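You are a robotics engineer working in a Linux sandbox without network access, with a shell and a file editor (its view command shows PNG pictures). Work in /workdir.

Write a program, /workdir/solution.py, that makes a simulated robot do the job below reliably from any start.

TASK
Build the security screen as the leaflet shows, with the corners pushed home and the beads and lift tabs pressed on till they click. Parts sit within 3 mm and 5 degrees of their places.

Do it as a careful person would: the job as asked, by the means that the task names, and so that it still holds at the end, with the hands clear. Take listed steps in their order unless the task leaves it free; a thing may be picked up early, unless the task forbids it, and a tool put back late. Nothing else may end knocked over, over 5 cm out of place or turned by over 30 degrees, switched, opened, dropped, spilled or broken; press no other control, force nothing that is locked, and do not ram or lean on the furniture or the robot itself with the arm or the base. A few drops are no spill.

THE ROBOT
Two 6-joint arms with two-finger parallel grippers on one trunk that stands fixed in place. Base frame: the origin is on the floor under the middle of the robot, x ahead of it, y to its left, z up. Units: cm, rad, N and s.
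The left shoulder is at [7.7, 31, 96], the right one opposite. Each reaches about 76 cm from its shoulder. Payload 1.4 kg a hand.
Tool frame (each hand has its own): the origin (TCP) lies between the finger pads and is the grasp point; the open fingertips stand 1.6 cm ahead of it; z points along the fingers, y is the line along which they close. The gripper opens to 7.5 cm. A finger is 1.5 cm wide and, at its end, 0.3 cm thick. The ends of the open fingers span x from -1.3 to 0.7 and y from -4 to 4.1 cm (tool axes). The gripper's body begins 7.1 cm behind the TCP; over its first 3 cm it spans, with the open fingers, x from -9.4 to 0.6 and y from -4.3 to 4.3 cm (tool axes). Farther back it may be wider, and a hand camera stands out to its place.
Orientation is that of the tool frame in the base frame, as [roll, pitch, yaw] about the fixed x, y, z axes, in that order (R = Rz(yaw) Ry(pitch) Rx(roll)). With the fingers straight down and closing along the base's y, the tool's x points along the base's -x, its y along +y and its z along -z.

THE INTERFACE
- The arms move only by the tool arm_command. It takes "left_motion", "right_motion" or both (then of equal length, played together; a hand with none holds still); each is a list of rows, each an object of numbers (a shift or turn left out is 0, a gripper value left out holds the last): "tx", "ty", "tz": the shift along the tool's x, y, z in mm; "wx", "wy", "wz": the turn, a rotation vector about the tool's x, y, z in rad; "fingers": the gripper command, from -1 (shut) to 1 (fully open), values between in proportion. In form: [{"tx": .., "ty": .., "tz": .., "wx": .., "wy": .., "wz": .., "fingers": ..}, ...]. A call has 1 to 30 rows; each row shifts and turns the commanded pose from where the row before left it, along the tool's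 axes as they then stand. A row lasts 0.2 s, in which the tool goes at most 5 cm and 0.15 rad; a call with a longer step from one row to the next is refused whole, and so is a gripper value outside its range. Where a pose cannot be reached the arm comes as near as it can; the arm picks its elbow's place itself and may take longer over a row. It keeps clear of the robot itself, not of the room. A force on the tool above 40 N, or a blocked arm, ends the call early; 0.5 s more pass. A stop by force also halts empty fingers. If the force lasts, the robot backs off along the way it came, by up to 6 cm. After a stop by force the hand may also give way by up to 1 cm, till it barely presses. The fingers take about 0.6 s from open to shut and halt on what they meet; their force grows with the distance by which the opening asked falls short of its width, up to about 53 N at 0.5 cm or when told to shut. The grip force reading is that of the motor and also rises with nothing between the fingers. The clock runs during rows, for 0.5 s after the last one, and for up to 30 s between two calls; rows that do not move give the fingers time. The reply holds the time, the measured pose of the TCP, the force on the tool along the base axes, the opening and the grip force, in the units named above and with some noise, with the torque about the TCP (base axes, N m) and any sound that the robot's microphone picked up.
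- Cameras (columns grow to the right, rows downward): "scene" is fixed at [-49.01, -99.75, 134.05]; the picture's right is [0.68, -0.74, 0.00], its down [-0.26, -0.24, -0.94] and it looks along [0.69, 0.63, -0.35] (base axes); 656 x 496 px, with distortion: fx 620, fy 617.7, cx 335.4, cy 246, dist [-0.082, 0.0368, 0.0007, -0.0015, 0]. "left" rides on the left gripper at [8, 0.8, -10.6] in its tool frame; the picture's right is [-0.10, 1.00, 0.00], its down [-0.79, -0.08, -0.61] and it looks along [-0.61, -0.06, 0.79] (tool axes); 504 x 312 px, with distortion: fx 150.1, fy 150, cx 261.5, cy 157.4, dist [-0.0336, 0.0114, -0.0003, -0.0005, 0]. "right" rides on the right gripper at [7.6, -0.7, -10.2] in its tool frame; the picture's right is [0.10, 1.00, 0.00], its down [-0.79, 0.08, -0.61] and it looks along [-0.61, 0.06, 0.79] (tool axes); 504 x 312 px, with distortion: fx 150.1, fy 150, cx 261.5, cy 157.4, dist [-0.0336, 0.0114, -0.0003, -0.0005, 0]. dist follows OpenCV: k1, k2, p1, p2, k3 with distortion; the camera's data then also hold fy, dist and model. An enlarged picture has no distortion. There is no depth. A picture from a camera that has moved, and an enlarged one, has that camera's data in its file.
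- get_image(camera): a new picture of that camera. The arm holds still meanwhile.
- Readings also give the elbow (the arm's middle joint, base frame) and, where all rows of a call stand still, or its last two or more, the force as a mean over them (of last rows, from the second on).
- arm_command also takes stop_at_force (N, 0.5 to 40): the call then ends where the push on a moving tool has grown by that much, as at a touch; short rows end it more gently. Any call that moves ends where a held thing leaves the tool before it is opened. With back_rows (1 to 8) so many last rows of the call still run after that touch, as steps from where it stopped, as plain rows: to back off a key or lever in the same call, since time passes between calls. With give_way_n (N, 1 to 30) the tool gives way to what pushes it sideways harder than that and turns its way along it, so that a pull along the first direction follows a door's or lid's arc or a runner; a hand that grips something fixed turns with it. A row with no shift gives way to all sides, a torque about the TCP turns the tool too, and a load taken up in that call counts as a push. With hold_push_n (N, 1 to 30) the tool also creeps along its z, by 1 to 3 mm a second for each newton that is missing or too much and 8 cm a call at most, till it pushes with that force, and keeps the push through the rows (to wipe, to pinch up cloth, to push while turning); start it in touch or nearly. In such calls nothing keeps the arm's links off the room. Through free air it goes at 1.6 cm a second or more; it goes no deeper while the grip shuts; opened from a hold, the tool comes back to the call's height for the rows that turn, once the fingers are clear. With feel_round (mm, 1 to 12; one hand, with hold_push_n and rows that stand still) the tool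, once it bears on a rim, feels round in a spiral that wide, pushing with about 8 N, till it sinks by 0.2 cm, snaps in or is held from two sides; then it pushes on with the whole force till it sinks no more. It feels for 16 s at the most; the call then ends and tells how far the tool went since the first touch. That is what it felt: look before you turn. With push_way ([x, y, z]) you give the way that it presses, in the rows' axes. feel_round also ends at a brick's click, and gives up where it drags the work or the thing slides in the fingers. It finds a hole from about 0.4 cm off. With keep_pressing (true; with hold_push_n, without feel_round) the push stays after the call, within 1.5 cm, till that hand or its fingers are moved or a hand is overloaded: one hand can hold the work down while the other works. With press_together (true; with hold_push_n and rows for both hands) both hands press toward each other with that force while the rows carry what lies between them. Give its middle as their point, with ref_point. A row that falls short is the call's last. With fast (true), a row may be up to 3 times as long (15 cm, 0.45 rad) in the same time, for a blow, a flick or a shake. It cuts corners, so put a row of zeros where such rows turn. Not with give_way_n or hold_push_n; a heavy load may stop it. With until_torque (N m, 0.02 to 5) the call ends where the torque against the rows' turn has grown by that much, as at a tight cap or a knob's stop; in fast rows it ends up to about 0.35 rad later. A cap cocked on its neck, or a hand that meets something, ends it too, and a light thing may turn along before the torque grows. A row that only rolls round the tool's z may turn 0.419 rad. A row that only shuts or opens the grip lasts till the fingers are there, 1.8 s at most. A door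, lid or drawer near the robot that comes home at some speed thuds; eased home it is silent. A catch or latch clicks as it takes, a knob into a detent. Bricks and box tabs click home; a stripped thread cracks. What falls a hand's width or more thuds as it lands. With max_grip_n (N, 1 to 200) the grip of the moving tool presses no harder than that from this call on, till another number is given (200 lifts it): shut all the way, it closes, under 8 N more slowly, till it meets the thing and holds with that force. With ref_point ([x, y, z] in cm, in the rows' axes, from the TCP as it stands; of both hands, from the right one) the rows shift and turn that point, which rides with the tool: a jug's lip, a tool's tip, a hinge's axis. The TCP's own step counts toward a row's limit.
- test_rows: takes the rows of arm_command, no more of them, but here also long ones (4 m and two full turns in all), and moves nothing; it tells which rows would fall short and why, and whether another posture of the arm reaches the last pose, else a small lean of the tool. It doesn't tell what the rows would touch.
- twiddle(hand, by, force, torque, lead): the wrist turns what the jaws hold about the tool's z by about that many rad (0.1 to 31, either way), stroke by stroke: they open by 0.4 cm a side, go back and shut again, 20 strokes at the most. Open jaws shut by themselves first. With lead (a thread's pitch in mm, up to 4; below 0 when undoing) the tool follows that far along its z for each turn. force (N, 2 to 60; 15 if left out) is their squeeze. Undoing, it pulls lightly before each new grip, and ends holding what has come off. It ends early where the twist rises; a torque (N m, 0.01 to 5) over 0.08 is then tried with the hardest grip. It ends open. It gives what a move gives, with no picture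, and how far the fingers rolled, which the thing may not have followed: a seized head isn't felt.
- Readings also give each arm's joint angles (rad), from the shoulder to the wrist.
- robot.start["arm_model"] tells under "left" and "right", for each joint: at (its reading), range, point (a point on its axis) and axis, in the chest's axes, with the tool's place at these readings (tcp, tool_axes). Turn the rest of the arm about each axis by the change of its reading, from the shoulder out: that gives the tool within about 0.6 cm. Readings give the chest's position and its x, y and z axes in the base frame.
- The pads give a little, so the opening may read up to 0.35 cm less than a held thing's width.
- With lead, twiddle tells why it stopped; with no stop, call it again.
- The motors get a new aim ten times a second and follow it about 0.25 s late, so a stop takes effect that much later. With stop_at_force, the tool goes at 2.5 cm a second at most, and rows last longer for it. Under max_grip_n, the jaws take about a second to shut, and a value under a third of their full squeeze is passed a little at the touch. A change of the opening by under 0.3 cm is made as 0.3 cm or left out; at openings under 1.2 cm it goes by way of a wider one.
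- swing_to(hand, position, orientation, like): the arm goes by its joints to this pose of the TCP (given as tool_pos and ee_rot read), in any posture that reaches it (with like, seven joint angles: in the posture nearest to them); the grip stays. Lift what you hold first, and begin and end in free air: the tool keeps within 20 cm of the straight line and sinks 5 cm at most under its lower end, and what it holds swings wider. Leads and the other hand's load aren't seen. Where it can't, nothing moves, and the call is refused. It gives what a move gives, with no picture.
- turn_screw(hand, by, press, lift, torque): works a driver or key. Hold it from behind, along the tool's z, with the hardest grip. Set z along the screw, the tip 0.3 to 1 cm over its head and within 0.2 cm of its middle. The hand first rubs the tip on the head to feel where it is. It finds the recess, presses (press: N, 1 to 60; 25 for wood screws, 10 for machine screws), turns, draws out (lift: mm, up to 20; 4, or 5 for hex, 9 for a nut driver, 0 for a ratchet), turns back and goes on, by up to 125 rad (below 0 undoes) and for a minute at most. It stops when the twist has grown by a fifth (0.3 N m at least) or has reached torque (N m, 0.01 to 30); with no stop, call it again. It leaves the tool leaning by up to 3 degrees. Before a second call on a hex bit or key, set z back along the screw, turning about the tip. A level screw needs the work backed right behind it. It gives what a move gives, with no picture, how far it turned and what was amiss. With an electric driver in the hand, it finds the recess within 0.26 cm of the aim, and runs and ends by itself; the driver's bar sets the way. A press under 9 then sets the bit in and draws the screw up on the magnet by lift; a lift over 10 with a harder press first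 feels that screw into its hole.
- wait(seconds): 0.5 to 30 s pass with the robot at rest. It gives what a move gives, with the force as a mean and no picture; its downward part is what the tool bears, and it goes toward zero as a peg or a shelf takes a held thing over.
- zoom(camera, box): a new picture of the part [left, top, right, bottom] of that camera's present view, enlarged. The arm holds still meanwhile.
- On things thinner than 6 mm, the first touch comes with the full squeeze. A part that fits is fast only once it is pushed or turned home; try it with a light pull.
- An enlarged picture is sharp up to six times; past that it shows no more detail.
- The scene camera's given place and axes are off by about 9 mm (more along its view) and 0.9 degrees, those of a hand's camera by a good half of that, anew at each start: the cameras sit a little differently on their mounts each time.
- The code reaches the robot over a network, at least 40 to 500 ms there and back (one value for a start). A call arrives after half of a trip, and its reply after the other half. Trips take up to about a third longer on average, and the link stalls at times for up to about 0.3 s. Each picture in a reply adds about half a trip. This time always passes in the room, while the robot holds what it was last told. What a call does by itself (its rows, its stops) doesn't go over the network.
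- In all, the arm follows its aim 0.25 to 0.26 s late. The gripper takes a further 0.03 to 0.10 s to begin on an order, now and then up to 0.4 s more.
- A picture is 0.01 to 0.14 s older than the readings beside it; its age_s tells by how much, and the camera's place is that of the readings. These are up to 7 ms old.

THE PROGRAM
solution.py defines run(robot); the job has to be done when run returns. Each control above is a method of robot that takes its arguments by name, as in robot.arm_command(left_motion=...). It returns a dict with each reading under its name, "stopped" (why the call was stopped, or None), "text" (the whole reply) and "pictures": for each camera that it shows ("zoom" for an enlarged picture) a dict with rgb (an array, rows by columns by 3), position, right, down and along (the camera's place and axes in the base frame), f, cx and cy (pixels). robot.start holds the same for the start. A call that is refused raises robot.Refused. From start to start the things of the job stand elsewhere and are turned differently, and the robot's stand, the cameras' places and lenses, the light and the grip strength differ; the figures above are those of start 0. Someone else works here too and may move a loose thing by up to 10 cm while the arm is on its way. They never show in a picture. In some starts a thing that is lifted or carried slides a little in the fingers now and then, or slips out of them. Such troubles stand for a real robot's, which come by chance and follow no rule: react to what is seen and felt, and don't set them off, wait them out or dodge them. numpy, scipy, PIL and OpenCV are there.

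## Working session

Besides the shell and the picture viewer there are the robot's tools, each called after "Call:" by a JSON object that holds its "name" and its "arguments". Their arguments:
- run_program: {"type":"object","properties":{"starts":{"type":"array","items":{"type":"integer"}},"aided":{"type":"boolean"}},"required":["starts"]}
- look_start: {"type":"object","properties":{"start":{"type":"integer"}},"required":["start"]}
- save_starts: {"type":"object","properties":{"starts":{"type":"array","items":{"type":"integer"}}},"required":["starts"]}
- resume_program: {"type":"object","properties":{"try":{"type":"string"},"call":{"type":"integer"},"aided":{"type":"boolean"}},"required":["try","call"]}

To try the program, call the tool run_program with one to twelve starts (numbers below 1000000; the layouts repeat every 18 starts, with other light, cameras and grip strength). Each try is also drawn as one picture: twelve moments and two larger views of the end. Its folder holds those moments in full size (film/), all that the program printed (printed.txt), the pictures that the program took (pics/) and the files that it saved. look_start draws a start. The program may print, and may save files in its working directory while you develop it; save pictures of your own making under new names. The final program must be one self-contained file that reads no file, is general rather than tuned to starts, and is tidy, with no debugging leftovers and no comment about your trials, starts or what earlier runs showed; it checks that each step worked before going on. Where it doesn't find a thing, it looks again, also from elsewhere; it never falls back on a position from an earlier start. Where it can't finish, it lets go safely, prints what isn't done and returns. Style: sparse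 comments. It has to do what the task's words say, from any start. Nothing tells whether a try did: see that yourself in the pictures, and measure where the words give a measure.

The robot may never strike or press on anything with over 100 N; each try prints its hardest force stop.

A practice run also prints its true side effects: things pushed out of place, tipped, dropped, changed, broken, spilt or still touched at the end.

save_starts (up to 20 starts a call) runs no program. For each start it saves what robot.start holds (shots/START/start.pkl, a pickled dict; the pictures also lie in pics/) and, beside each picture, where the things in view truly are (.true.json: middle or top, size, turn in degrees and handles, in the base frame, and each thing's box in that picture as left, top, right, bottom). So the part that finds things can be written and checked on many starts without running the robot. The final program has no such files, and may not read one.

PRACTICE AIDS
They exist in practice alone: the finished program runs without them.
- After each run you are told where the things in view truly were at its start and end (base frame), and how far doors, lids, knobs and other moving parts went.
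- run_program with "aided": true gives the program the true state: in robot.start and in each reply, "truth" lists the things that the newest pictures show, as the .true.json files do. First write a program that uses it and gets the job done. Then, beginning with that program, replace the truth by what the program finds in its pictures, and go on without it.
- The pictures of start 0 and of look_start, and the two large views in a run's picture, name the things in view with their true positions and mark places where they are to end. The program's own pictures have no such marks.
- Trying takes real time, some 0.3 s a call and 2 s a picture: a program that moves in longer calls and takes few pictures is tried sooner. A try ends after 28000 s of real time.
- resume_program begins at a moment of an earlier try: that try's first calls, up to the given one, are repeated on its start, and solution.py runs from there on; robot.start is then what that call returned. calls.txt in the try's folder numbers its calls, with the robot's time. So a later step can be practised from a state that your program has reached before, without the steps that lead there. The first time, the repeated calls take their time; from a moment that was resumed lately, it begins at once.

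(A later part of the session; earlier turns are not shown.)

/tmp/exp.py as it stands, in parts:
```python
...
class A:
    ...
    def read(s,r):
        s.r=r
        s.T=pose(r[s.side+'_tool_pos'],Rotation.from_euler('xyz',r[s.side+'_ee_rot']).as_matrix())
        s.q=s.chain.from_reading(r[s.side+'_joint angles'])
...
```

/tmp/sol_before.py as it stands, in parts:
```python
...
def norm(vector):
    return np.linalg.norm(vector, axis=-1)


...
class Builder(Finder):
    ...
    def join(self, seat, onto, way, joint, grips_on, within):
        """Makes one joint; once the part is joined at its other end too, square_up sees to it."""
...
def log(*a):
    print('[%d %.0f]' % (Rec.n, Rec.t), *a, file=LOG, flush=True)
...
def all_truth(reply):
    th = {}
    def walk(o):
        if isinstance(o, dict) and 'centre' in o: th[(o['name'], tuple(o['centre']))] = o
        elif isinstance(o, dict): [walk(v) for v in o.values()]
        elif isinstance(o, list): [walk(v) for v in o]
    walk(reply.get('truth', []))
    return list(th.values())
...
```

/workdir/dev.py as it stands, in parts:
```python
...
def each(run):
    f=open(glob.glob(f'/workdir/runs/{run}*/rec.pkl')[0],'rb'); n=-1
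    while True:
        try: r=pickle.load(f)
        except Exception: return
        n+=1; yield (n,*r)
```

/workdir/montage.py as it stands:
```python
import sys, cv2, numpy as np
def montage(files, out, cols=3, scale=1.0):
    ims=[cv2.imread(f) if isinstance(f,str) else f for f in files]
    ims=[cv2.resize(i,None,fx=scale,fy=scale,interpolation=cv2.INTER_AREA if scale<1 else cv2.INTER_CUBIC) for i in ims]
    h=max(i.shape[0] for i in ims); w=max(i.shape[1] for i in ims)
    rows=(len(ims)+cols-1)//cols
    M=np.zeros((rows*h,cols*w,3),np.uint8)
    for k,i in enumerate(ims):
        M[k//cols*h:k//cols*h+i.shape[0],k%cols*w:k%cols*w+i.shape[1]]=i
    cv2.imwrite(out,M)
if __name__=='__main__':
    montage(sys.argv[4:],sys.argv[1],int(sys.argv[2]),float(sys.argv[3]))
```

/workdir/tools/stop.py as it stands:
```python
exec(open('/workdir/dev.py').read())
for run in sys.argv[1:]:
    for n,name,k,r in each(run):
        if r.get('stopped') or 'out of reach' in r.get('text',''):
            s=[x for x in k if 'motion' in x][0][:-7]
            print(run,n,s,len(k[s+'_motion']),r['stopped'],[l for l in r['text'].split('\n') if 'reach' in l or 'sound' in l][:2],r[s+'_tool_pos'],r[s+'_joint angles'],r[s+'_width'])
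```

Call:
{"name": "run_program", "arguments": {"starts": [130,132,133], "aided": true}}

```text
start 130: the program ran to its end; ended at 2240 s after 2224 calls; force stops 0; side effects: none; picture: runs/038_start130/film.png
truly, at the start (base frame, cm): studded bottom rail middle [57.4, 5.3, 74.9], turned -80.0 degrees; plain top rail middle [42.3, 12.0, 74.7], turned 95.0 degrees; security mesh panel middle [45.6, -35.8, 82.9], turned -9.0 degrees; short screen rail middle [32.7, 13.4, 74.7], turned -120.0 degrees; short screen rail middle [65.2, 26.5, 74.7], turned -15.0 degrees; screen corner stake middle [28.3, 29.3, 74.7], turned -77.0 degrees; screen corner stake middle [63.7, 38.2, 74.7], turned -67.0 degrees; screen corner stake middle [40.3, 40.8, 74.7], turned -11.0 degrees; screen corner stake middle [48.5, 53.7, 74.7], turned 74.0 degrees; short clamping bead middle [57.0, -17.7, 74.6], turned -4.0 degrees; short clamping bead middle [33.7, -13.2, 74.6], turned 27.0 degrees; long clamping bead middle [42.9, -27.2, 74.6], turned -5.0 degrees; long clamping bead middle [26.6, -36.9, 74.6], turned 89.0 degrees; lift tab middle [30.5, -35.6, 74.8], turned 92.0 degrees; lift tab middle [45.1, -5.9, 74.8], turned -119.0 degrees; slotted mesh stand middle [45.6, -36.0, 75.6], turned -99.0 degrees
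truly, at the end (base frame, cm): studded bottom rail middle [29.2, 28.6, 74.9], turned -86.0 degrees; plain top rail middle [47.0, 29.8, 74.7], turned 93.0 degrees; security mesh panel middle [38.1, 29.2, 74.4], turned 93.0 degrees; short screen rail middle [38.9, 16.8, 74.7], turned 4.0 degrees; screen corner stake middle [46.6, 18.4, 74.7], turned 93.0 degrees; screen corner stake middle [45.3, 41.1, 74.7], turned -177.0 degrees; screen corner stake middle [29.6, 40.0, 74.7], turned -86.0 degrees; screen corner stake middle [31.0, 17.4, 74.7], turned 3.0 degrees; short clamping bead middle [38.8, 17.8, 75.1], turned 4.0 degrees; short clamping bead middle [37.4, 40.7, 75.1], turned -176.0 degrees; long clamping bead middle [30.2, 28.7, 75.1], turned -87.0 degrees; long clamping bead middle [46.0, 29.8, 75.1], turned -87.0 degrees; lift tab middle [28.2, 34.6, 76.4], turned -86.0 degrees; slotted mesh stand middle [45.6, -36.0, 75.6], turned -100.0 degrees
Taking stock, since the top bead lay on its side.
The screen is built.

start 132: the program ran to its end; ended at 1703 s after 1592 calls; force stops 0; side effects: none; picture: runs/038_start132/film.png
truly, at the start (base frame, cm): studded bottom rail middle [54.5, -22.0, 74.9], turned 178.0 degrees; plain top rail middle [62.2, -7.1, 74.7], turned -77.0 degrees; security mesh panel middle [56.6, -49.3, 82.9], turned 12.0 degrees; short screen rail middle [63.0, 33.1, 74.7], turned -17.0 degrees; short screen rail middle [59.1, 17.5, 74.7], turned -133.0 degrees; screen corner stake middle [48.0, -12.5, 74.7], turned -15.0 degrees; screen corner stake middle [28.3, 15.5, 74.7], turned 116.0 degrees; screen corner stake middle [43.0, -1.9, 74.7], turned -142.0 degrees; screen corner stake middle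 [40.6, 11.2, 74.7], turned 175.0 degrees; short clamping bead middle [48.1, -28.5, 74.6], turned 4.0 degrees; short clamping bead middle [30.8, -28.2, 74.6], turned -129.0 degrees; long clamping bead middle [53.3, -33.9, 74.6], turned -2.0 degrees; long clamping bead middle [57.4, -41.2, 74.6], turned -9.0 degrees; lift tab middle [34.8, 5.3, 74.8], turned -88.0 degrees; lift tab middle [37.5, -44.5, 74.8], turned 43.0 degrees; slotted mesh stand middle [56.7, -49.5, 75.6], turned -78.0 degrees
truly, at the end (base frame, cm): studded bottom rail middle [30.7, 21.1, 74.9], turned -90.0 degrees; plain top rail middle [48.6, 21.2, 74.7], turned 90.0 degrees; security mesh panel middle [39.6, 21.2, 74.4], turned 91.0 degrees; short screen rail middle [39.7, 8.7, 74.7], turned 0.0 degrees; short screen rail middle [39.6, 33.5, 74.7], turned -180.0 degrees; screen corner stake middle [47.6, 9.8, 74.7], turned 91.0 degrees; screen corner stake middle [47.4, 32.5, 74.7], turned -180.0 degrees; screen corner stake middle [31.9, 9.8, 74.7], turned 1.0 degrees; screen corner stake middle [31.7, 32.4, 74.7], turned -90.0 degrees; short clamping bead middle [39.7, 9.7, 75.1], turned -180.0 degrees; short clamping bead middle [39.6, 32.5, 75.1], turned 0.0 degrees; long clamping bead middle [31.7, 21.1, 75.1], turned -90.0 degrees; long clamping bead middle [47.6, 21.2, 75.1], turned 91.0 degrees; lift tab middle [30.1, 27.1, 76.4], turned 91.0 degrees; lift tab middle [30.1, 15.1, 76.4], turned 91.0 degrees
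The screen is built.

start 133: the program ran to its end; ended at 1656 s after 1707 calls; force stops 0; side effects: none; picture: runs/038_start133/film.png
truly, at the start (base frame, cm): studded bottom rail middle [66.3, 10.6, 74.9], turned 80.0 degrees; plain top rail middle [49.6, 34.8, 74.7], turned -123.0 degrees; security mesh panel middle [53.0, -39.9, 82.9], turned -3.0 degrees; short screen rail middle [34.3, 19.9, 74.7], turned 94.0 degrees; short screen rail middle [67.9, 32.9, 74.7], turned -97.0 degrees; screen corner stake middle [33.8, 3.4, 74.7], turned -115.0 degrees; screen corner stake middle [50.5, 50.7, 74.7], turned 138.0 degrees; screen corner stake middle [52.1, 11.4, 74.7], turned -162.0 degrees; screen corner stake middle [34.5, 38.5, 74.7], turned 132.0 degrees; short clamping bead middle [52.3, 1.1, 74.6], turned -148.0 degrees; short clamping bead middle [33.5, -22.7, 74.6], turned 84.0 degrees; long clamping bead middle [56.1, -10.5, 74.6], turned 160.0 degrees; long clamping bead middle [54.0, -33.1, 74.6], turned 4.0 degrees; lift tab middle [64.2, -27.6, 74.8], turned 137.0 degrees; lift tab middle [52.8, -49.4, 74.8], turned -153.0 degrees; slotted mesh stand middle [53.0, -40.1, 75.6], turned -93.0 degrees
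truly, at the end (base frame, cm): studded bottom rail middle [32.1, 31.4, 74.9], turned -88.0 degrees; plain top rail middle [50.0, 31.9, 74.7], turned 92.0 degrees; security mesh panel middle [41.0, 31.7, 74.4], turned 92.0 degrees; short screen rail middle [41.5, 19.2, 74.7], turned 2.0 degrees; short screen rail middle [40.7, 44.0, 74.7], turned -178.0 degrees; screen corner stake middle [49.2, 20.6, 74.7], turned 92.0 degrees; screen corner stake middle [32.9, 42.7, 74.7], turned -89.0 degrees; screen corner stake middle [33.5, 20.1, 74.7], turned 2.0 degrees; screen corner stake middle [48.6, 43.2, 74.7], turned -178.0 degrees; short clamping bead middle [40.7, 43.1, 75.1], turned 2.0 degrees; short clamping bead middle [41.4, 20.2, 75.1], turned -178.0 degrees; long clamping bead middle [33.1, 31.4, 75.1], turned -88.0 degrees; long clamping bead middle [49.0, 31.9, 75.1], turned -89.0 degrees; lift tab middle [31.3, 37.4, 76.4], turned -89.0 degrees; lift tab middle [31.7, 25.4, 76.4], turned 93.0 degrees
Taking stock, since the studded rail could not be gripped where it lay.
Taking stock, since the short rail could not be gripped where it lay.
Taking stock, since the short rail could not be gripped where it lay.
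Taking stock, since the right arm was stopped.
The screen is built.
```

```bash
cd /workdir; python3 tools/stop.py 038_start130 038_start133 | cut -c1-420; grep -nE 'FAILED|roll_over|take_out|STEP 1[5-9]' runs/038_start130/log.txt | cut -c1-150; grep -nE 'FAILED' runs/038_start133/log.txt | cut -c1-150
cat > /tmp/w.py <<'E'
exec(open('/workdir/dev.py').read())
import re
for run in sys.argv[1:]:
    L=open(f'/workdir/runs/{run}/log.txt').read()
    picks=[(int(n),s,b) for n,s,b in re.findall(r'\[(\d+) \d+\] pick (\w+) <([a-z ]+) \[',L)]
    out=[];i=-1;got=True;shut=False
    for n,name,k,r in each(run):
        while i+1<len(picks) and picks[i+1][0]<n: i+=1; got=False; shut=False
        if got or i<0: continue
        s=picks[i][1]
        if name=='arm_command' and k.get(s+'_motion',[{}])[-1].get('fingers',0)<-0.99: shut=True
        if name=='arm_command' and shut: w=r[s+'_width']; f=r[s+'_grasp_force']
        if name=='zoom' and shut:
            got=True
            if s=='left' and ('bead' in picks[i][2] or 'rail' in picks[i][2]): out.append('%s %.2f'%(picks[i][2][:2]+picks[i][2][-4],w))
    print(run,'F%.0f'%f,' '.join(out))
E
python3 /tmp/w.py 038_start130 038_start132 038_start133 036_start121 036_start122 $(cd runs; ls -d 031_*) 2>&1 | cut -c1-300
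```

```text
038_start133 539 right 4 stopped in row 4 (right hand): the held thing left the tool; the commanded pose is now the measured one [] [42.67, -17.18, 79.17] [0.234, 0.665, 0.0, 1.712, 0.752, 1.587, 1.293] 0.0
1171:[1305 1249] === STEP 15 fit_bead ('left bead',) cpu 82
1232:[1369 1318] === STEP 16 fit_bead ('right bead',) cpu 85
1305:[1454 1404] === STEP 17 fit_bead ('bottom bead',) cpu 89
1379:[1540 1493] === STEP 18 fit_bead ('top bead',) cpu 93
1541:[1774 1730] take_out top bead False
1570:[1840 1828] roll_over <black bead [47.5 29.8]>
1591:[1912 1917] FAILED 18 the top bead lay on its side
1681:[1933 1932] === STEP 15 fit_bead ('left bead',) cpu 110
1682:[1933 1932] === STEP 16 fit_bead ('right bead',) cpu 110
1683:[1933 1932] === STEP 17 fit_bead ('bottom bead',) cpu 110
1684:[1933 1932] === STEP 18 fit_bead ('top bead',) cpu 110
1748:[1994 1988] === STEP 19 fit_tab ('left tab',) cpu 113
125:[157 185] FAILED 0 the studded rail could not be gripped where it lay
335:[390 435] FAILED 3 the short rail could not be gripped where it lay
368:[422 479] FAILED 3 the short rail could not be gripped where it lay
481:[539 582] FAILED 4 the right arm was stopped
038_start130 F59 shr 1.92 str 1.92 shr 1.89 shr 1.92 shr 1.92 tor 1.94 shr 1.92 shr 1.92 tor 1.94 shr 1.92 shr 1.92 tor 1.94 shr 1.92 tor 1.92 shb 1.00 shb 1.00 brb 1.00 blb 1.00 tor 3.10 blb 1.08 blb 1.08 blb 1.00
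038_start132 F56 str 1.95 shr 1.90 shr 1.92 shr 1.90 shr 1.92 tor 1.90 tor 1.92 tor 1.95 shr 1.92 tor 1.92 shb 0.99 shb 0.99 brb 0.99 blb 1.01
038_start133 F55 shr 1.91 str 1.94 tor 1.94 tor 1.91 shr 1.93 shr 1.93 shr 1.90 shr 1.93 tor 1.93 tor 1.94 shr 1.93 tor 1.93 shr 1.90 shb 0.99 shb 1.00 brb 0.99 blb 1.01
036_start121 F60 brb 0.97 brb 1.02 brb 1.02 shb 1.00 shb 1.02 shb 1.05 shb 1.10 shb 1.10 shb 1.00 shb 1.02
036_start122 F57 brb 1.02 brb 1.02 brb 1.02 brb 1.02 brb 1.09 brb 1.09 brb 1.09 brb 1.02 brb 1.02 brb 1.02 shb 1.02 shb 1.03 shb 1.09 shb 1.09 shb 1.09 shb 1.02 shb 1.02
Traceback (most recent call last):
  File "/tmp/w.py", line 7, in <module>
    for n,name,k,r in each(run):
                      ~~~~^^^^^
  File "<string>", line 36, in each
IndexError: list index out of range
```

```bash
cd /workdir; sed -n 1379,1545p runs/038_start130/log.txt | grep -vE 'agree|joint' | cut -c1-175 | awk '/settle/&&NR<14{next}1' | head -95
```

```text
[1540 1493] === STEP 18 fit_bead ('top bead',) cpu 93
[1540 1493] vantage left ..
[1547 1498]    fit left [-0.04  0.   -0.05 -0.21 -0.09  0.  ]
[1547 1498]    view gaps [ 0.01 -0.02  0.01 -0.03  0.06  0.04 -0.03 -0.04] skew -0.02 [np.float64(-0.02), np.float64(-0.0)]
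[1547 1498] relay <black bead [ 26.2 -36.8]> [[left,[..39]],[left,[..39]]] ..
[1547 1498] pick right <black bead [ 26.2 -36.8]> grip(w1.1 c0.0 at [0.  0.  1.8] tilt 0)
[1551 1504]    fit right [-0.04  0.01  0.08  0.01 -0.45 -0.1 ]
[1558 1510]    fit right [ 0.01 -0.02  0.01 -0.02  0.1   0.02]
[1559 1512] put right T([27.  -9.4 74. ] yaw -96)
[1564 1523]    fit right [-0.04 -0.1  -0.04 -0.22  0.27 -0.11] black bead [-0.05 -0.11 -0.02 -0.29  0.37 -0.12]
[1575 1532]    fit right [-0.01 -0.01  0.   -0.05  0.01  0.05] black bead [-0.23  0.04  0.   -0.   -0.   -0.14]
[1575 1532] pick left <black bead [27.  -9.4]> grip(w1.1 c0.8 at [-2.7  0.   2.3] tilt 0)
[1582 1547]    fit left [-0.05  0.13 -0.12  0.53  0.18 -0.06] black bead [ 0.   -0.28  0.    0.   -0.   -0.13]
[1582 1547]    fit left [-0.   -0.   -0.02  0.14 -0.06 -0.04]
[1583 1548]    settle [ 0.06 -0.02 -0.11  0.09 -0.02  0.12] push [ 0.1  -0.21 -0.44]
[1587 1552]    settle [-0.08 -0.02 -0.    0.    0.11  0.01] push [-0.11 -0.3   1.36]
[1590 1554]    fit left [-0.09 -0.02 -0.03 -0.11 -0.02  0.03] black bead [-0.14 -0.02 -0.03 -0.11 -0.02  0.34]
[1595 1561]    fit left [ 0.07 -0.05  0.11 -0.19 -0.12  0.07] short rail [ 0.14  0.    0.   -0.   -0.    0.06] corner [ 0.12 -0.01  0.    0.    0.   -0.2 ] corner [ 0.16 -0.02
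[1595 1561] hover top bead [0,-1.60,2.10] 0.30
[1596 1562]    settle [-0.13  0.06  0.18 -0.02  0.19  0.19] push [ 0.49  0.25 -1.91]
[1599 1562]    fit left [-0.   -0.03 -0.01 -0.12 -0.03 -0.04] black bead [-0.   -0.1   0.03  0.03  0.03 -0.02]
[1599 1562] hover top bead [0,0,1.90] 0.20
[1600 1564]    settle [ 0.08 -0.05  0.01  0.03  0.02 -0.34] push [ 0.46 -0.23  0.02]
[1604 1566]    fit left [-0.    0.04 -0.   -0.05  0.02  0.04]
[1604 1566] hover top bead [0,0,1.50] 0.15
[1605 1568]    settle [-0.03 -0.03  0.    0.1  -0.31 -0.22] push [ 0.15  0.03 -1.55]
[1608 1568]    fit left [ 0.    0.02  0.   -0.02  0.01  0.01]
[1610 1570]    settle [-0.11  0.01 -0.03  0.03  0.18  0.07] push [ 0.08 -0.29  1.25]
[1611 1572]    settle [-0.    0.06 -0.04  0.04  0.19 -0.05] push [ 0.37  0.28 -1.11]
[1617 1577]    settle [ 0.18  0.02  0.12 -0.06 -0.09 -0.17] push [ 0.65  0.8  -2.74]
[1619 1579] touch left [46.02 29.65 75.75]
[1622 1582]    fit left [ 0.    0.    0.    0.05 -0.04  0.01]
[1626 1586]    settle [ 0.11  0.07  0.03 -0.05 -0.01  0.05] push [ 0.4  -0.03 -0.42]
[1627 1587]    press 3.0 off [-0.2  -0.01 -0.19 -0.43  0.16  0.05] push [ 0.27  0.04 -2.23] w 0.22
[1628 1588]    press 8.0 off [-0.18  0.06 -0.15 -0.31  0.13  0.05] push [ 0.27  0.03 -6.58] w 0.22
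[1629 1589]    press 12.0 off [-0.14  0.03 -0.11 -0.43  0.13  0.16] push [  0.31   0.17 -10.28] w 0.22
[1630 1590]    press 16.0 off [-0.07 -0.   -0.07 -0.39  0.12  0.05] push [  0.4    0.2  -13.82] w 0.22
[1631 1591]    press 20.0 off [-0.09 -0.09 -0.06 -0.35  0.18 -0.06] push [  0.5    0.29 -17.56] w 0.22
[1632 1591]    press 24.0 off [-0.07 -0.   -0.01 -0.3   0.3  -0.06] push [  0.7   0.3 -21.4] w 0.22
[1633 1592]    press 28.0 off [-0.24 -0.14 -0.11 -0.26  0.36 -0.12] push [  0.6    0.37 -24.79] w 0.22
[1634 1594]    press 0.5 off [-0.37 -0.01 -0.17  0.18  0.78 -0.15] push [ 0.23 -0.34 -0.5 ] w 0.22
[1635 1596] touch left [46.3  23.66 75.75]
[1638 1598]    fit left [-0.02  0.    0.01  0.06 -0.01  0.06]
[1642 1602]    settle [ 0.01 -0.08  0.01  0.03 -0.1  -0.18] push [ 0.19 -0.02 -0.78]
[1643 1603]    press 3.0 off [-0.11 -0.15 -0.13 -0.59  0.16 -0.13] push [-0.04  0.25 -2.07] w 0.22
[1644 1604]    press 8.0 off [-0.06 -0.06 -0.09 -0.69  0.3  -0.01] push [ 0.22  0.35 -6.76] w 0.22
[1645 1605]    press 12.0 off [-0.07 -0.05 -0.07 -0.54  0.2   0.1 ] push [  0.25   0.45 -10.15] w 0.22
[1646 1606]    press 16.0 off [-0.01 -0.07 -0.   -0.39  0.1   0.11] push [  0.29   0.41 -13.87] w 0.22
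[1647 1607]    press 20.0 off [-0.04 -0.2   0.   -0.3   0.1  -0.06] push [  0.34   0.43 -17.54] w 0.22
[1648 1608]    press 24.0 off [-0.02 -0.27 -0.01 -0.21  0.12 -0.11] push [  0.47   0.51 -21.44] w 0.22
[1649 1609]    press 28.0 off [-0.18 -0.11 -0.1  -0.08  0.4  -0.11] push [  0.41   0.49 -24.74] w 0.22
[1650 1611]    press 0.5 off [-0.2   0.01 -0.14  0.05  0.29  0.  ] push [-0.27 -0.2  -0.14] w 0.22
[1651 1612] touch left [45.69 35.64 75.75]
[1654 1615]    fit left [ 0.02 -0.19 -0.02 -0.02  0.04 -0.17]
[1658 1619]    settle [-0.04 -0.02 -0.13  0.02  0.07 -0.08] push [0.24 0.32 0.33]
[1659 1620]    press 3.0 off [-0.3   0.07 -0.15 -0.19  0.42  0.09] push [ 0.36  0.32 -2.21] w 0.22
[1660 1621]    press 8.0 off [-0.31  0.03 -0.17 -0.15  0.16  0.09] push [ 0.3   0.34 -6.68] w 0.22
[1661 1622]    press 12.0 off [-0.22 -0.15 -0.12 -0.23  0.61 -0.08] push [  0.58   0.55 -10.65] w 0.22
[1662 1623]    press 16.0 off [-0.19 -0.11 -0.09 -0.16  0.45  0.04] push [  0.74   0.55 -14.25] w 0.22
[1663 1624]    press 20.0 off [-0.16 -0.06 -0.08 -0.07  0.17 -0.02] push [  0.67   0.5  -17.89] w 0.22
[1664 1624]    press 24.0 off [-0.15 -0.09 -0.06 -0.01  0.15 -0.02] push [  0.58   0.4  -21.38] w 0.22
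[1665 1625]    press 28.0 off [-0.13 -0.12 -0.04 -0.05  0.2  -0.08] push [  0.66   0.37 -24.93] w 0.22
[1666 1627]    press 0.5 off [-0.32  0.07 -0.15  0.2   0.75  0.05] push [ 0.21 -0.32 -0.28] w 0.22
[1667 1628] vantage left ..
[1674 1633]    fit left [ 0.03  0.17  0.    0.06 -0.01  0.18] corner [ 0.13 -0.01  0.   -0.    0.    0.35] black bead [-0.07  0.14  0.   -0.   -0.    0.26]
[1674 1633]    view gaps [ 0.01 -0.02  0.01 -0.03  0.11  0.02 -0.03 -0.04] skew -0.03 [np.float64(-0.01), np.float64(0.0)]
[1674 1633] push_in top rail
[1674 1633] pick left <top rail [47.  29.7]> grip(w3.1 c0.0 at [0.  0.6 2.4] tilt 0) 0
[1680 1642]    fit left [-0.11  0.01 -0.01 -0.03 -0.1  -0.08] corner [-0.1   0.03  0.   -0.   -0.   -0.24]
[1681 1643]    settle [-0.01  0.01 -0.1   0.14 -0.08  0.08] push [ 0.2   0.28 -1.26]
[1686 1648]    settle [ 0.16 -0.02  0.05  0.04 -0.3  -0.16] push [-0.11 -0.24  1.66]
[1689 1654]    fit left [-0.08 -0.01  0.03 -0.01  0.   -0.02]
[1689 1654] vantage right ..
[1692 1664] slide_on top rail [left rail,right rail] [-0. -1.  0.] [[top left corner,left rail],[top right corner,right rail]] 0.25
[1695 1664]    fit right [-0.04  0.04 -0.15 -0.7  -0.13  0.04] corner [-0.03 -0.1  -0.    0.02 -0.01 -0.21]
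[1697 1664]    fit left [-0.   -0.02 -0.01  0.   -0.07  0.21]
[1698 1666]    slide plays [ 0.04 -0.07  0.57 -0.04 -0.07 -0.42] moved 0.00 wig 0 stride 0.21 err [ 0.17  0.    0.05  0.02 -0.19  0.04] push [-0.18 -0.25  1.6 ]
[1700 1666]    fit right [-0.02  0.02 -0.03 -0.03 -0.04 -0.02]
[1701 1666]    fit left [ 0.   -0.   -0.01  0.02 -0.06  0.05]
[1702 1668]    slide plays [ 0.05 -0.05  0.41 -0.07 -0.06 -0.25] moved 0.03 wig 0 stride 0.18 err [ 0.1  -0.    0.05  0.04 -0.25 -0.13] push [-0.22 -0.2   1.42]
[1704 1668]    fit right [-0.01  0.01 -0.03  0.01 -0.04 -0.01] short rail [ 0.11  0.01  0.   -0.   -0.    0.21] short bead [ 0.1   0.01  0.   -0.   -0.    0.21]
[1705 1668]    fit left [-0.    0.   -0.01  0.02 -0.    0.05]
[1706 1669]    slide plays [ 0.   -0.03  0.38 -0.12 -0.04 -0.26] moved 0.08 wig 0 stride 0.15 err [ 0.12  0.1   0.01  0.04 -0.25  0.24] push [-0.31 -0.31  1.64]
[1708 1669]    fit right [-0.02  0.01 -0.01  0.01 -0.04  0.03]
[1709 1669]    fit left [-0.   -0.01  0.01 -0.01 -0.01  0.02]
[1710 1671]    slide plays [-0.01 -0.04  0.35 -0.08 -0.05 -0.38] moved 0.02 wig 0 stride 0.15 err [ 0.14 -0.06  0.04  0.02 -0.14  0.1 ] push [-0.35 -0.26  1.52]
[1712 1671]    fit right [-0.01  0.   -0.02 -0.01 -0.02 -0.01]
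[1713 1671]    fit left [ 0.01  0.   -0.01  0.01 -0.06  0.02]
[1714 1673]    slide plays [-0.   -0.02  0.22 -0.09 -0.03 -0.4 ] moved 0.01 wig 0 stride 0.15 err [ 0.1   0.02  0.08  0.06 -0.42  0.15] push [-0.51 -0.25  1.3 ]
[1716 1673]    fit right [-0.    0.   -0.02  0.02 -0.04  0.01]
[1717 1673]    fit left [-0.    0.   -0.01  0.01  0.01  0.04]
[1718 1675]    slide plays [-0.02 -0.03  0.31 -0.12 -0.05 -0.24] moved 0.05 wig 0 stride 0.15 err [ 0.05  0.04 -0.01 -0.07 -0.01 -0.02] push [-0.46 -0.29  1.52]
[1720 1675]    fit right [-0.01  0.01 -0.01 -0.01 -0.01  0.03]
[1721 1675]    fit left [ 0.01 -0.   -0.    0.   -0.08  0.04]
[1727 1680]    fit left [ 0.03  0.    0.06 -0.06  0.1  -0.11] short rail [ 0.06 -0.09  0.    0.    0.    0.57] corner [ 0.11 -0.15  0.   -0.    0.    0.08] brown bead [ 0.07 -
```

```bash
cd /workdir; cat > /tmp/t.py <<'E'
exec(open('/workdir/dev.py').read())
run,a,b=sys.argv[1],int(sys.argv[2]),int(sys.argv[3]); last=None
for n,name,k,r in each(run):
    if n<a: continue
    if n>b: break
    th=all_truth(r)
    top=[t for t in th if 'plain' in t['name']]
    bd=[t for t in th if 'long' in t['name']]
    if top and bd:
        c=np.array(top[0]['centre']); t=min(bd,key=lambda t:norm(np.array(t['centre'])-c))
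        s=(t['centre'],t['yaw'],t['tilt'],top[0]['centre'],top[0]['yaw'],[ (m['centre'],m['yaw']) for m in th if 'mesh panel' in m['name']])
        if s!=last: print(n,*s)
        last=s
E
python3 /tmp/t.py 038_start130 1604 2000 | head -50; sed -n 1515,1572p runs/038_start130/log.txt | grep -vE 'agree|joint|fit |press' | cut -c1-150
```

```text
1604 [46.2, 29.8, 77.3] -87.0 1 [47.1, 29.8, 74.7] 93.0 [([38.2, 29.1, 74.4], 93.0)]
1605 [46.1, 29.8, 76.9] -87.0 1 [47.1, 29.8, 74.7] 93.0 [([38.2, 29.1, 74.4], 93.0)]
1609 [45.6, 30.1, 76.8] -86.0 2 [47.1, 29.8, 74.7] 93.0 [([38.2, 29.1, 74.4], 93.0)]
1610 [45.7, 30.0, 76.9] -87.0 2 [47.1, 29.8, 74.7] 93.0 [([38.2, 29.1, 74.4], 93.0)]
1611 [45.8, 30.0, 76.2] -87.0 2 [47.1, 29.8, 74.7] 93.0 [([38.2, 29.1, 74.4], 93.0)]
1612 [46.3, 29.8, 76.3] -87.0 2 [47.1, 29.8, 74.7] 93.0 [([38.2, 29.1, 74.4], 93.0)]
1613 [46.3, 29.8, 76.3] -86.0 2 [47.1, 29.8, 74.7] 93.0 [([38.2, 29.1, 74.4], 93.0)]
1616 [46.3, 29.7, 76.3] -86.0 2 [47.1, 29.8, 74.7] 93.0 [([38.2, 29.1, 74.4], 93.0)]
1617 [46.4, 29.7, 76.3] -87.0 2 [47.1, 29.8, 74.7] 93.0 [([38.2, 29.1, 74.4], 93.0)]
1618 [45.6, 29.7, 75.0] -87.0 90 [47.1, 29.8, 74.7] 93.0 [([38.2, 29.1, 74.4], 93.0)]
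1650 [45.6, 29.8, 75.0] -87.0 90 [47.1, 29.8, 74.7] 93.0 [([38.2, 29.1, 74.4], 93.0)]
1659 [45.6, 29.7, 75.0] -87.0 90 [47.1, 29.8, 74.7] 93.0 [([38.2, 29.1, 74.4], 93.0)]
1666 [45.6, 29.8, 75.0] -87.0 90 [47.1, 29.8, 74.7] 93.0 [([38.2, 29.1, 74.4], 93.0)]
1687 [46.2, 29.8, 75.0] -87.0 90 [47.2, 29.8, 74.7] 93.0 [([38.2, 29.1, 74.4], 93.0)]
1702 [46.1, 29.8, 75.0] -87.0 90 [47.1, 29.8, 74.7] 93.0 [([38.1, 29.1, 74.4], 93.0)]
1714 [46.1, 29.8, 75.0] -87.0 90 [47.1, 29.8, 74.7] 93.0 [([38.1, 29.2, 74.4], 93.0)]
1718 [46.0, 29.8, 75.0] -87.0 90 [47.0, 29.8, 74.7] 93.0 [([38.1, 29.1, 74.4], 93.0)]
1757 [46.0, 29.8, 75.0] -87.0 90 [47.0, 29.8, 74.7] 93.0 [([38.1, 29.2, 74.4], 93.0)]
1779 [45.7, 29.8, 75.0] -86.0 90 [47.0, 29.8, 74.7] 93.0 [([38.1, 29.2, 74.4], 93.0)]
1786 [45.9, 29.8, 75.0] -86.0 89 [47.0, 29.8, 74.7] 93.0 [([38.1, 29.2, 74.4], 93.0)]
1788 [45.8, 29.8, 78.4] -86.0 89 [47.0, 29.8, 74.7] 93.0 [([38.1, 29.2, 74.4], 93.0)]
1789 [45.8, 29.8, 78.5] -86.0 89 [47.0, 29.8, 74.7] 93.0 [([38.1, 29.2, 74.4], 93.0)]
1792 [30.2, 28.7, 75.1] -87.0 0 [47.0, 29.8, 74.7] 93.0 [([38.1, 29.2, 74.4], 93.0)]
1837 [47.6, 29.8, 78.4] -86.0 89 [47.0, 29.8, 74.7] 93.0 [([38.1, 29.2, 74.4], 93.0)]
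1841 [30.2, 28.7, 75.1] -87.0 0 [47.0, 29.8, 74.7] 93.0 [([38.1, 29.2, 74.4], 93.0)]
1954 [47.6, 29.7, 78.0] -86.0 1 [47.0, 29.8, 74.7] 93.0 [([38.1, 29.2, 74.4], 93.0)]
1958 [47.6, 29.7, 77.6] -86.0 0 [47.0, 29.8, 74.7] 93.0 [([38.1, 29.2, 74.4], 93.0)]
1960 [47.6, 29.7, 77.5] -86.0 0 [47.0, 29.8, 74.7] 93.0 [([38.1, 29.2, 74.4], 93.0)]
1962 [46.2, 29.7, 77.1] -87.0 1 [47.0, 29.8, 74.7] 93.0 [([38.1, 29.2, 74.4], 93.0)]
1967 [45.9, 29.8, 76.8] -87.0 1 [47.0, 29.8, 74.7] 93.0 [([38.1, 29.2, 74.4], 93.0)]
1973 [45.8, 30.2, 76.8] -86.0 2 [47.0, 29.8, 74.7] 93.0 [([38.1, 29.2, 74.4], 93.0)]
1974 [45.6, 30.0, 76.1] -87.0 2 [47.0, 29.8, 74.7] 93.0 [([38.1, 29.2, 74.4], 93.0)]
1975 [46.0, 29.8, 76.1] -87.0 2 [47.0, 29.8, 74.7] 93.0 [([38.1, 29.2, 74.4], 93.0)]
1976 [46.0, 29.8, 76.0] -87.0 2 [47.0, 29.8, 74.7] 93.0 [([38.1, 29.2, 74.4], 93.0)]
1977 [46.1, 29.8, 76.0] -87.0 2 [47.0, 29.8, 74.7] 93.0 [([38.1, 29.2, 74.4], 93.0)]
1979 [46.0, 29.7, 75.2] -87.0 0 [47.0, 29.8, 74.7] 93.0 [([38.1, 29.2, 74.4], 93.0)]
1992 [46.0, 29.8, 75.1] -87.0 0 [47.0, 29.8, 74.7] 93.0 [([38.1, 29.2, 74.4], 93.0)]
[1744 1697] touch left [46.16 23.7  75.75]
[1749 1704]    settle [-0.02 -0.02  0.01 -0.22  0.13  0.07] push [ 0.02 -0.04 -0.57]
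[1758 1714] touch left [45.52 35.63 75.75]
[1765 1720]    settle [-0.12 -0.   -0.19 -0.01  0.21  0.05] push [ 0.09 -0.02  0.8 ]
[1774 1730] take_out top bead False
[1777 1735]    settle [-0.14  0.01  0.02 -0.09 -0.14 -0.13] push [ 0.06  0.53 -1.52]
[1778 1736]    settle [-0.04 -0.05 -0.01 -0.12  0.23  0.11] push [ 0.23  0.63 -1.64]
[1783 1743]    settle [-0.09  0.1  -0.07  0.04  0.1   0.32] push [ 0.2   0.07 -1.13]
[1785 1745]    settle [-0.02 -0.08 -0.02 -0.06 -0.   -0.03] push [ 0.04  0.43 -0.47]
[1788 1749] set_aside left
[1803 1772] forget <black bead [27.6 -5.9]>
[1803 1772] vantage right .. []
[1811 1790]    identify ['black bead'] [27.66 -5.55] -> [<black bead [27.7 -5.9]>]
[1811 1790] vantage left ..
[1818 1796]    view gaps [ 0.    0.    0.   -0.    0.01 -0.01 -0.05 -0.  ] skew -0.10 [np.float64(-0.0), np.float64(0.01)]
[1818 1796] pick left <black bead [27.7 -5.9]> grip(w1.1 c0.8 at [-2.7  0.   2.3] tilt 0)
[1829 1817]    settle [-0.    0.17  0.01  0.33  0.07  0.01] push [ 0.03 -0.25 -1.66]
[1832 1820]    settle [ 0.01  0.   -0.01 -0.07 -0.16 -0.17] push [-0.45 -0.64  1.  ]
[1840 1828] roll_over <black bead [47.5 29.8]>
[1840 1828] set_aside left
```

```bash
cd /workdir; cat > tools/bz.py <<'E'
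"true bead height and sideways offset through the laying"
exec(open('/workdir/dev.py').read())
import re
for run in sys.argv[1:]:
    L=open(f'/workdir/runs/{run}/log.txt').read()
    ev=[(int(a),s) for a,s in re.findall(r'\[(\d+) \d+\] hover (\w+) bead \[0,0,1.50\]',L)]
    cur=None
    for n,name,k,r in each(run):
        if ev and n>ev[0][0]: cur=[ev.pop(0)]
        if not cur or name!='arm_command': continue
        th=all_truth(r); P=np.array(r['left_tool_pos'])
        bd=[t for t in th if ('short cl' if cur[0][1] in('left','right') else 'long cl') in t['name']]; rl=[t for t in th if 'rail' in t['name']]
        if not bd or not rl: continue
        t=min(bd,key=lambda t:norm(np.array(t['centre'])-P)); c=np.array(t['centre'])
        rail=min(rl,key=lambda t:norm(np.array(t['centre'])-c)); a=np.radians(rail['yaw']); d=c-rail['centre']
        cur.append('%.1f,%.1f,%.1f'%(d[:2]@[np.cos(a),np.sin(a)],d[:2]@[-np.sin(a),np.cos(a)]-1,c[2]-75.05))
        if r['left_width']>1.3:
            print(run[-3:],cur[0],cur[1],'|',*cur[-4:],'tilt',t['tilt']); cur=None
E
python3 tools/bz.py 038_start130 038_start132 038_start133; sed -n '/def touch/,/^$/p;/def unsettle/,/^$/p' src/*.py; grep -n "bear_down" src/*.py
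```

```text
130 (1342, 'left') 0.1,-0.2,1.5 | -0.1,0.0,0.7 -0.1,0.0,0.7 -0.3,-0.1,0.8 -0.2,-0.1,0.2 tilt 0
130 (1432, 'right') -0.0,0.1,1.5 | -0.3,0.3,0.9 0.1,0.1,0.8 0.1,0.1,0.8 -0.0,0.0,0.2 tilt 0
130 (1517, 'bottom') -0.0,-0.1,1.5 | -0.2,0.4,0.8 -0.2,0.1,0.8 -0.1,0.1,0.8 0.1,-0.0,0.2 tilt 0
130 (1604, 'top') 0.1,-0.0,1.9 | 0.0,-0.2,1.2 -0.1,-0.2,1.2 -0.1,-0.3,1.2 -0.0,0.5,-0.0 tilt 90
130 (1966, 'top') 0.1,0.1,1.8 | 0.1,-0.0,1.0 0.0,-0.1,1.0 0.0,-0.1,1.0 -0.0,0.0,0.2 tilt 0
132 (1170, 'left') 0.0,0.0,1.5 | 0.2,0.3,0.9 -0.1,0.2,0.8 -0.1,0.0,0.8 0.0,0.0,0.2 tilt 0
132 (1248, 'right') 0.2,0.0,1.5 | -0.2,0.4,0.8 0.1,0.2,0.7 0.2,0.0,0.7 0.0,0.0,0.2 tilt 0
132 (1329, 'bottom') 0.2,0.2,1.5 | -0.1,0.3,0.8 -0.1,0.0,0.7 0.0,-0.1,0.7 0.1,0.0,0.2 tilt 0
132 (1418, 'top') -0.0,0.0,1.5 | 0.2,0.2,1.0 -0.0,0.0,0.9 -0.0,0.0,0.9 -0.0,0.0,0.2 tilt 0
133 (1295, 'left') 0.1,-0.0,1.5 | -0.1,0.1,0.8 -0.1,0.0,0.8 -0.1,0.0,0.8 0.0,-0.0,0.2 tilt 0
133 (1355, 'right') -0.1,0.2,1.5 | 0.1,0.1,0.9 0.1,0.1,0.8 0.2,0.1,0.8 0.0,-0.0,0.2 tilt 0
133 (1415, 'bottom') -0.1,0.2,1.5 | 0.1,0.3,0.9 0.1,0.1,0.9 0.0,-0.0,0.8 0.0,-0.0,0.2 tilt 0
133 (1499, 'top') -0.1,0.0,1.7 | -0.2,0.2,1.0 -0.2,0.0,1.0 -0.2,-0.1,1.0 0.0,-0.0,0.2 tilt 0
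    def unsettle(self, shift, turn):
        """Allows for the frame's parts having slid, as far as their joints let them."""
        plays = {joint: self.play(*joint) for joint in JOINTS if self.engaged(joint)}
        self.world.loosen([b for b in self.parts.values() if b.parent is None], shift, turn)
        for joint, (gap, _, angle) in plays.items():
            self.world.tie([self.parts[seat] for seat in joint], lambda: self.play(*joint),
                           (max(gap, 0), 0, 0.7 * angle), (1.5 * shift, 0.04, 0.025))

    def touch(self, hand, point, width=0.3):
        """Brings the fingertips down to just above a point; gives the pose in which they rest on it."""
        headings, ignore = yaw_of(self.screen()) + np.arange(4) * PI / 2, [*self.parts.values(), *self.world.named("mesh")]
        poses = np.array([tips_at(point, facing(heading, tilt), point[2] - TOP) for heading in headings for tilt in TILTS[2:8]])
        free = np.minimum(*[self.clearance(hand, raised(poses, z), width, ignore) for z in (0, 2.5)])
        cost = 0.12 / hand.joints(poses)[1].clip(0.01) + 30 * (1 + poses[:, 2, 2]) - 0.2 * poses[:, :3, 0] @ hand.T[:3, 0]
        if free.max() < 0.05:
            raise Failed("the fingertips don't reach the place to press")
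        T = poses[np.argmin(np.where(free >= 0.05, cost, np.inf))]
        self.travel(hand, raised(T, 2.5), width, alone=True)
        self.world.look(hand)
        hand.line(raised(T, 0.4), 0.8)
        hand.settle(raised(T, 0.15), 0.08, 3)
        return T

src/e_hand.py:180:    def bear_down(self, force, depth):
src/l_mesh.py:173:            hand.bear_down(2.0, 1.2)
src/l_mesh.py:254:            hand.bear_down(2.0 + min(attempt, 3) / 2, 2.0)
```

```bash
cd /workdir; cat runs/037_start130/pics/999_zoom.json | head -c 600; echo; grep -n "onward" src/*.py | cut -c1-160; python3 - <<'E'
import json,glob,numpy as np,re
calls=[l.split() for l in open('/workdir/runs/037_start130/calls.txt')]
z=[c for c in calls if c[3] in('zoom','get_image')]
fs=sorted(glob.glob('/workdir/runs/037_start130/pics/*_zoom.json'),key=lambda f:int(f.split('/')[-1].split('_')[0]))
print(len(z),len(fs),fs[0])
E
```

```text
{"position": [34.18, 55.71, 91.93], "right": [0.9903, 0.138, 0.0112], "down": [0.046, -0.404, 0.9136], "along": [0.1307, -0.9043, -0.4064], "f": 269.5, "cx": 241.4, "cy": 225.9, "age_s": 0.025}
src/e_hand.py:167:    def settle(self, T, within=0.05, tries=5, at=(0, 0, 0), onward=()):
src/e_hand.py:169:        From having gone too far in the onward directions it doesn't come back."""
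src/e_hand.py:172:            for way in onward:
src/i_handle.py:99:        onward = np.min([self.effort(hand, some, poses).min(1) for hand, some in wanted], axis=0)
src/i_handle.py:105:                total = cost + np.minimum(onward, central)
src/i_handle.py:111:            if grip and (onward[i] > central[i] or any(self.usable(h, some, poses[i], group) for h, some in wanted)):
src/m_trim.py:99:            hand.settle(T, within, 6, onward=[-high * along, -inward] * (y < 0))
src/m_trim.py:185:        onward = self.effort(self.world.left, tab_grips(), [resting(tab, T) for T in poses]).min(1).clip(max=8)
src/m_trim.py:190:                total = cost + onward + (self.effort(hand, now, poses) + self.effort(hand, now, tab.T)).min(1)
1492 1492 /workdir/runs/037_start130/pics/002_zoom.json
```

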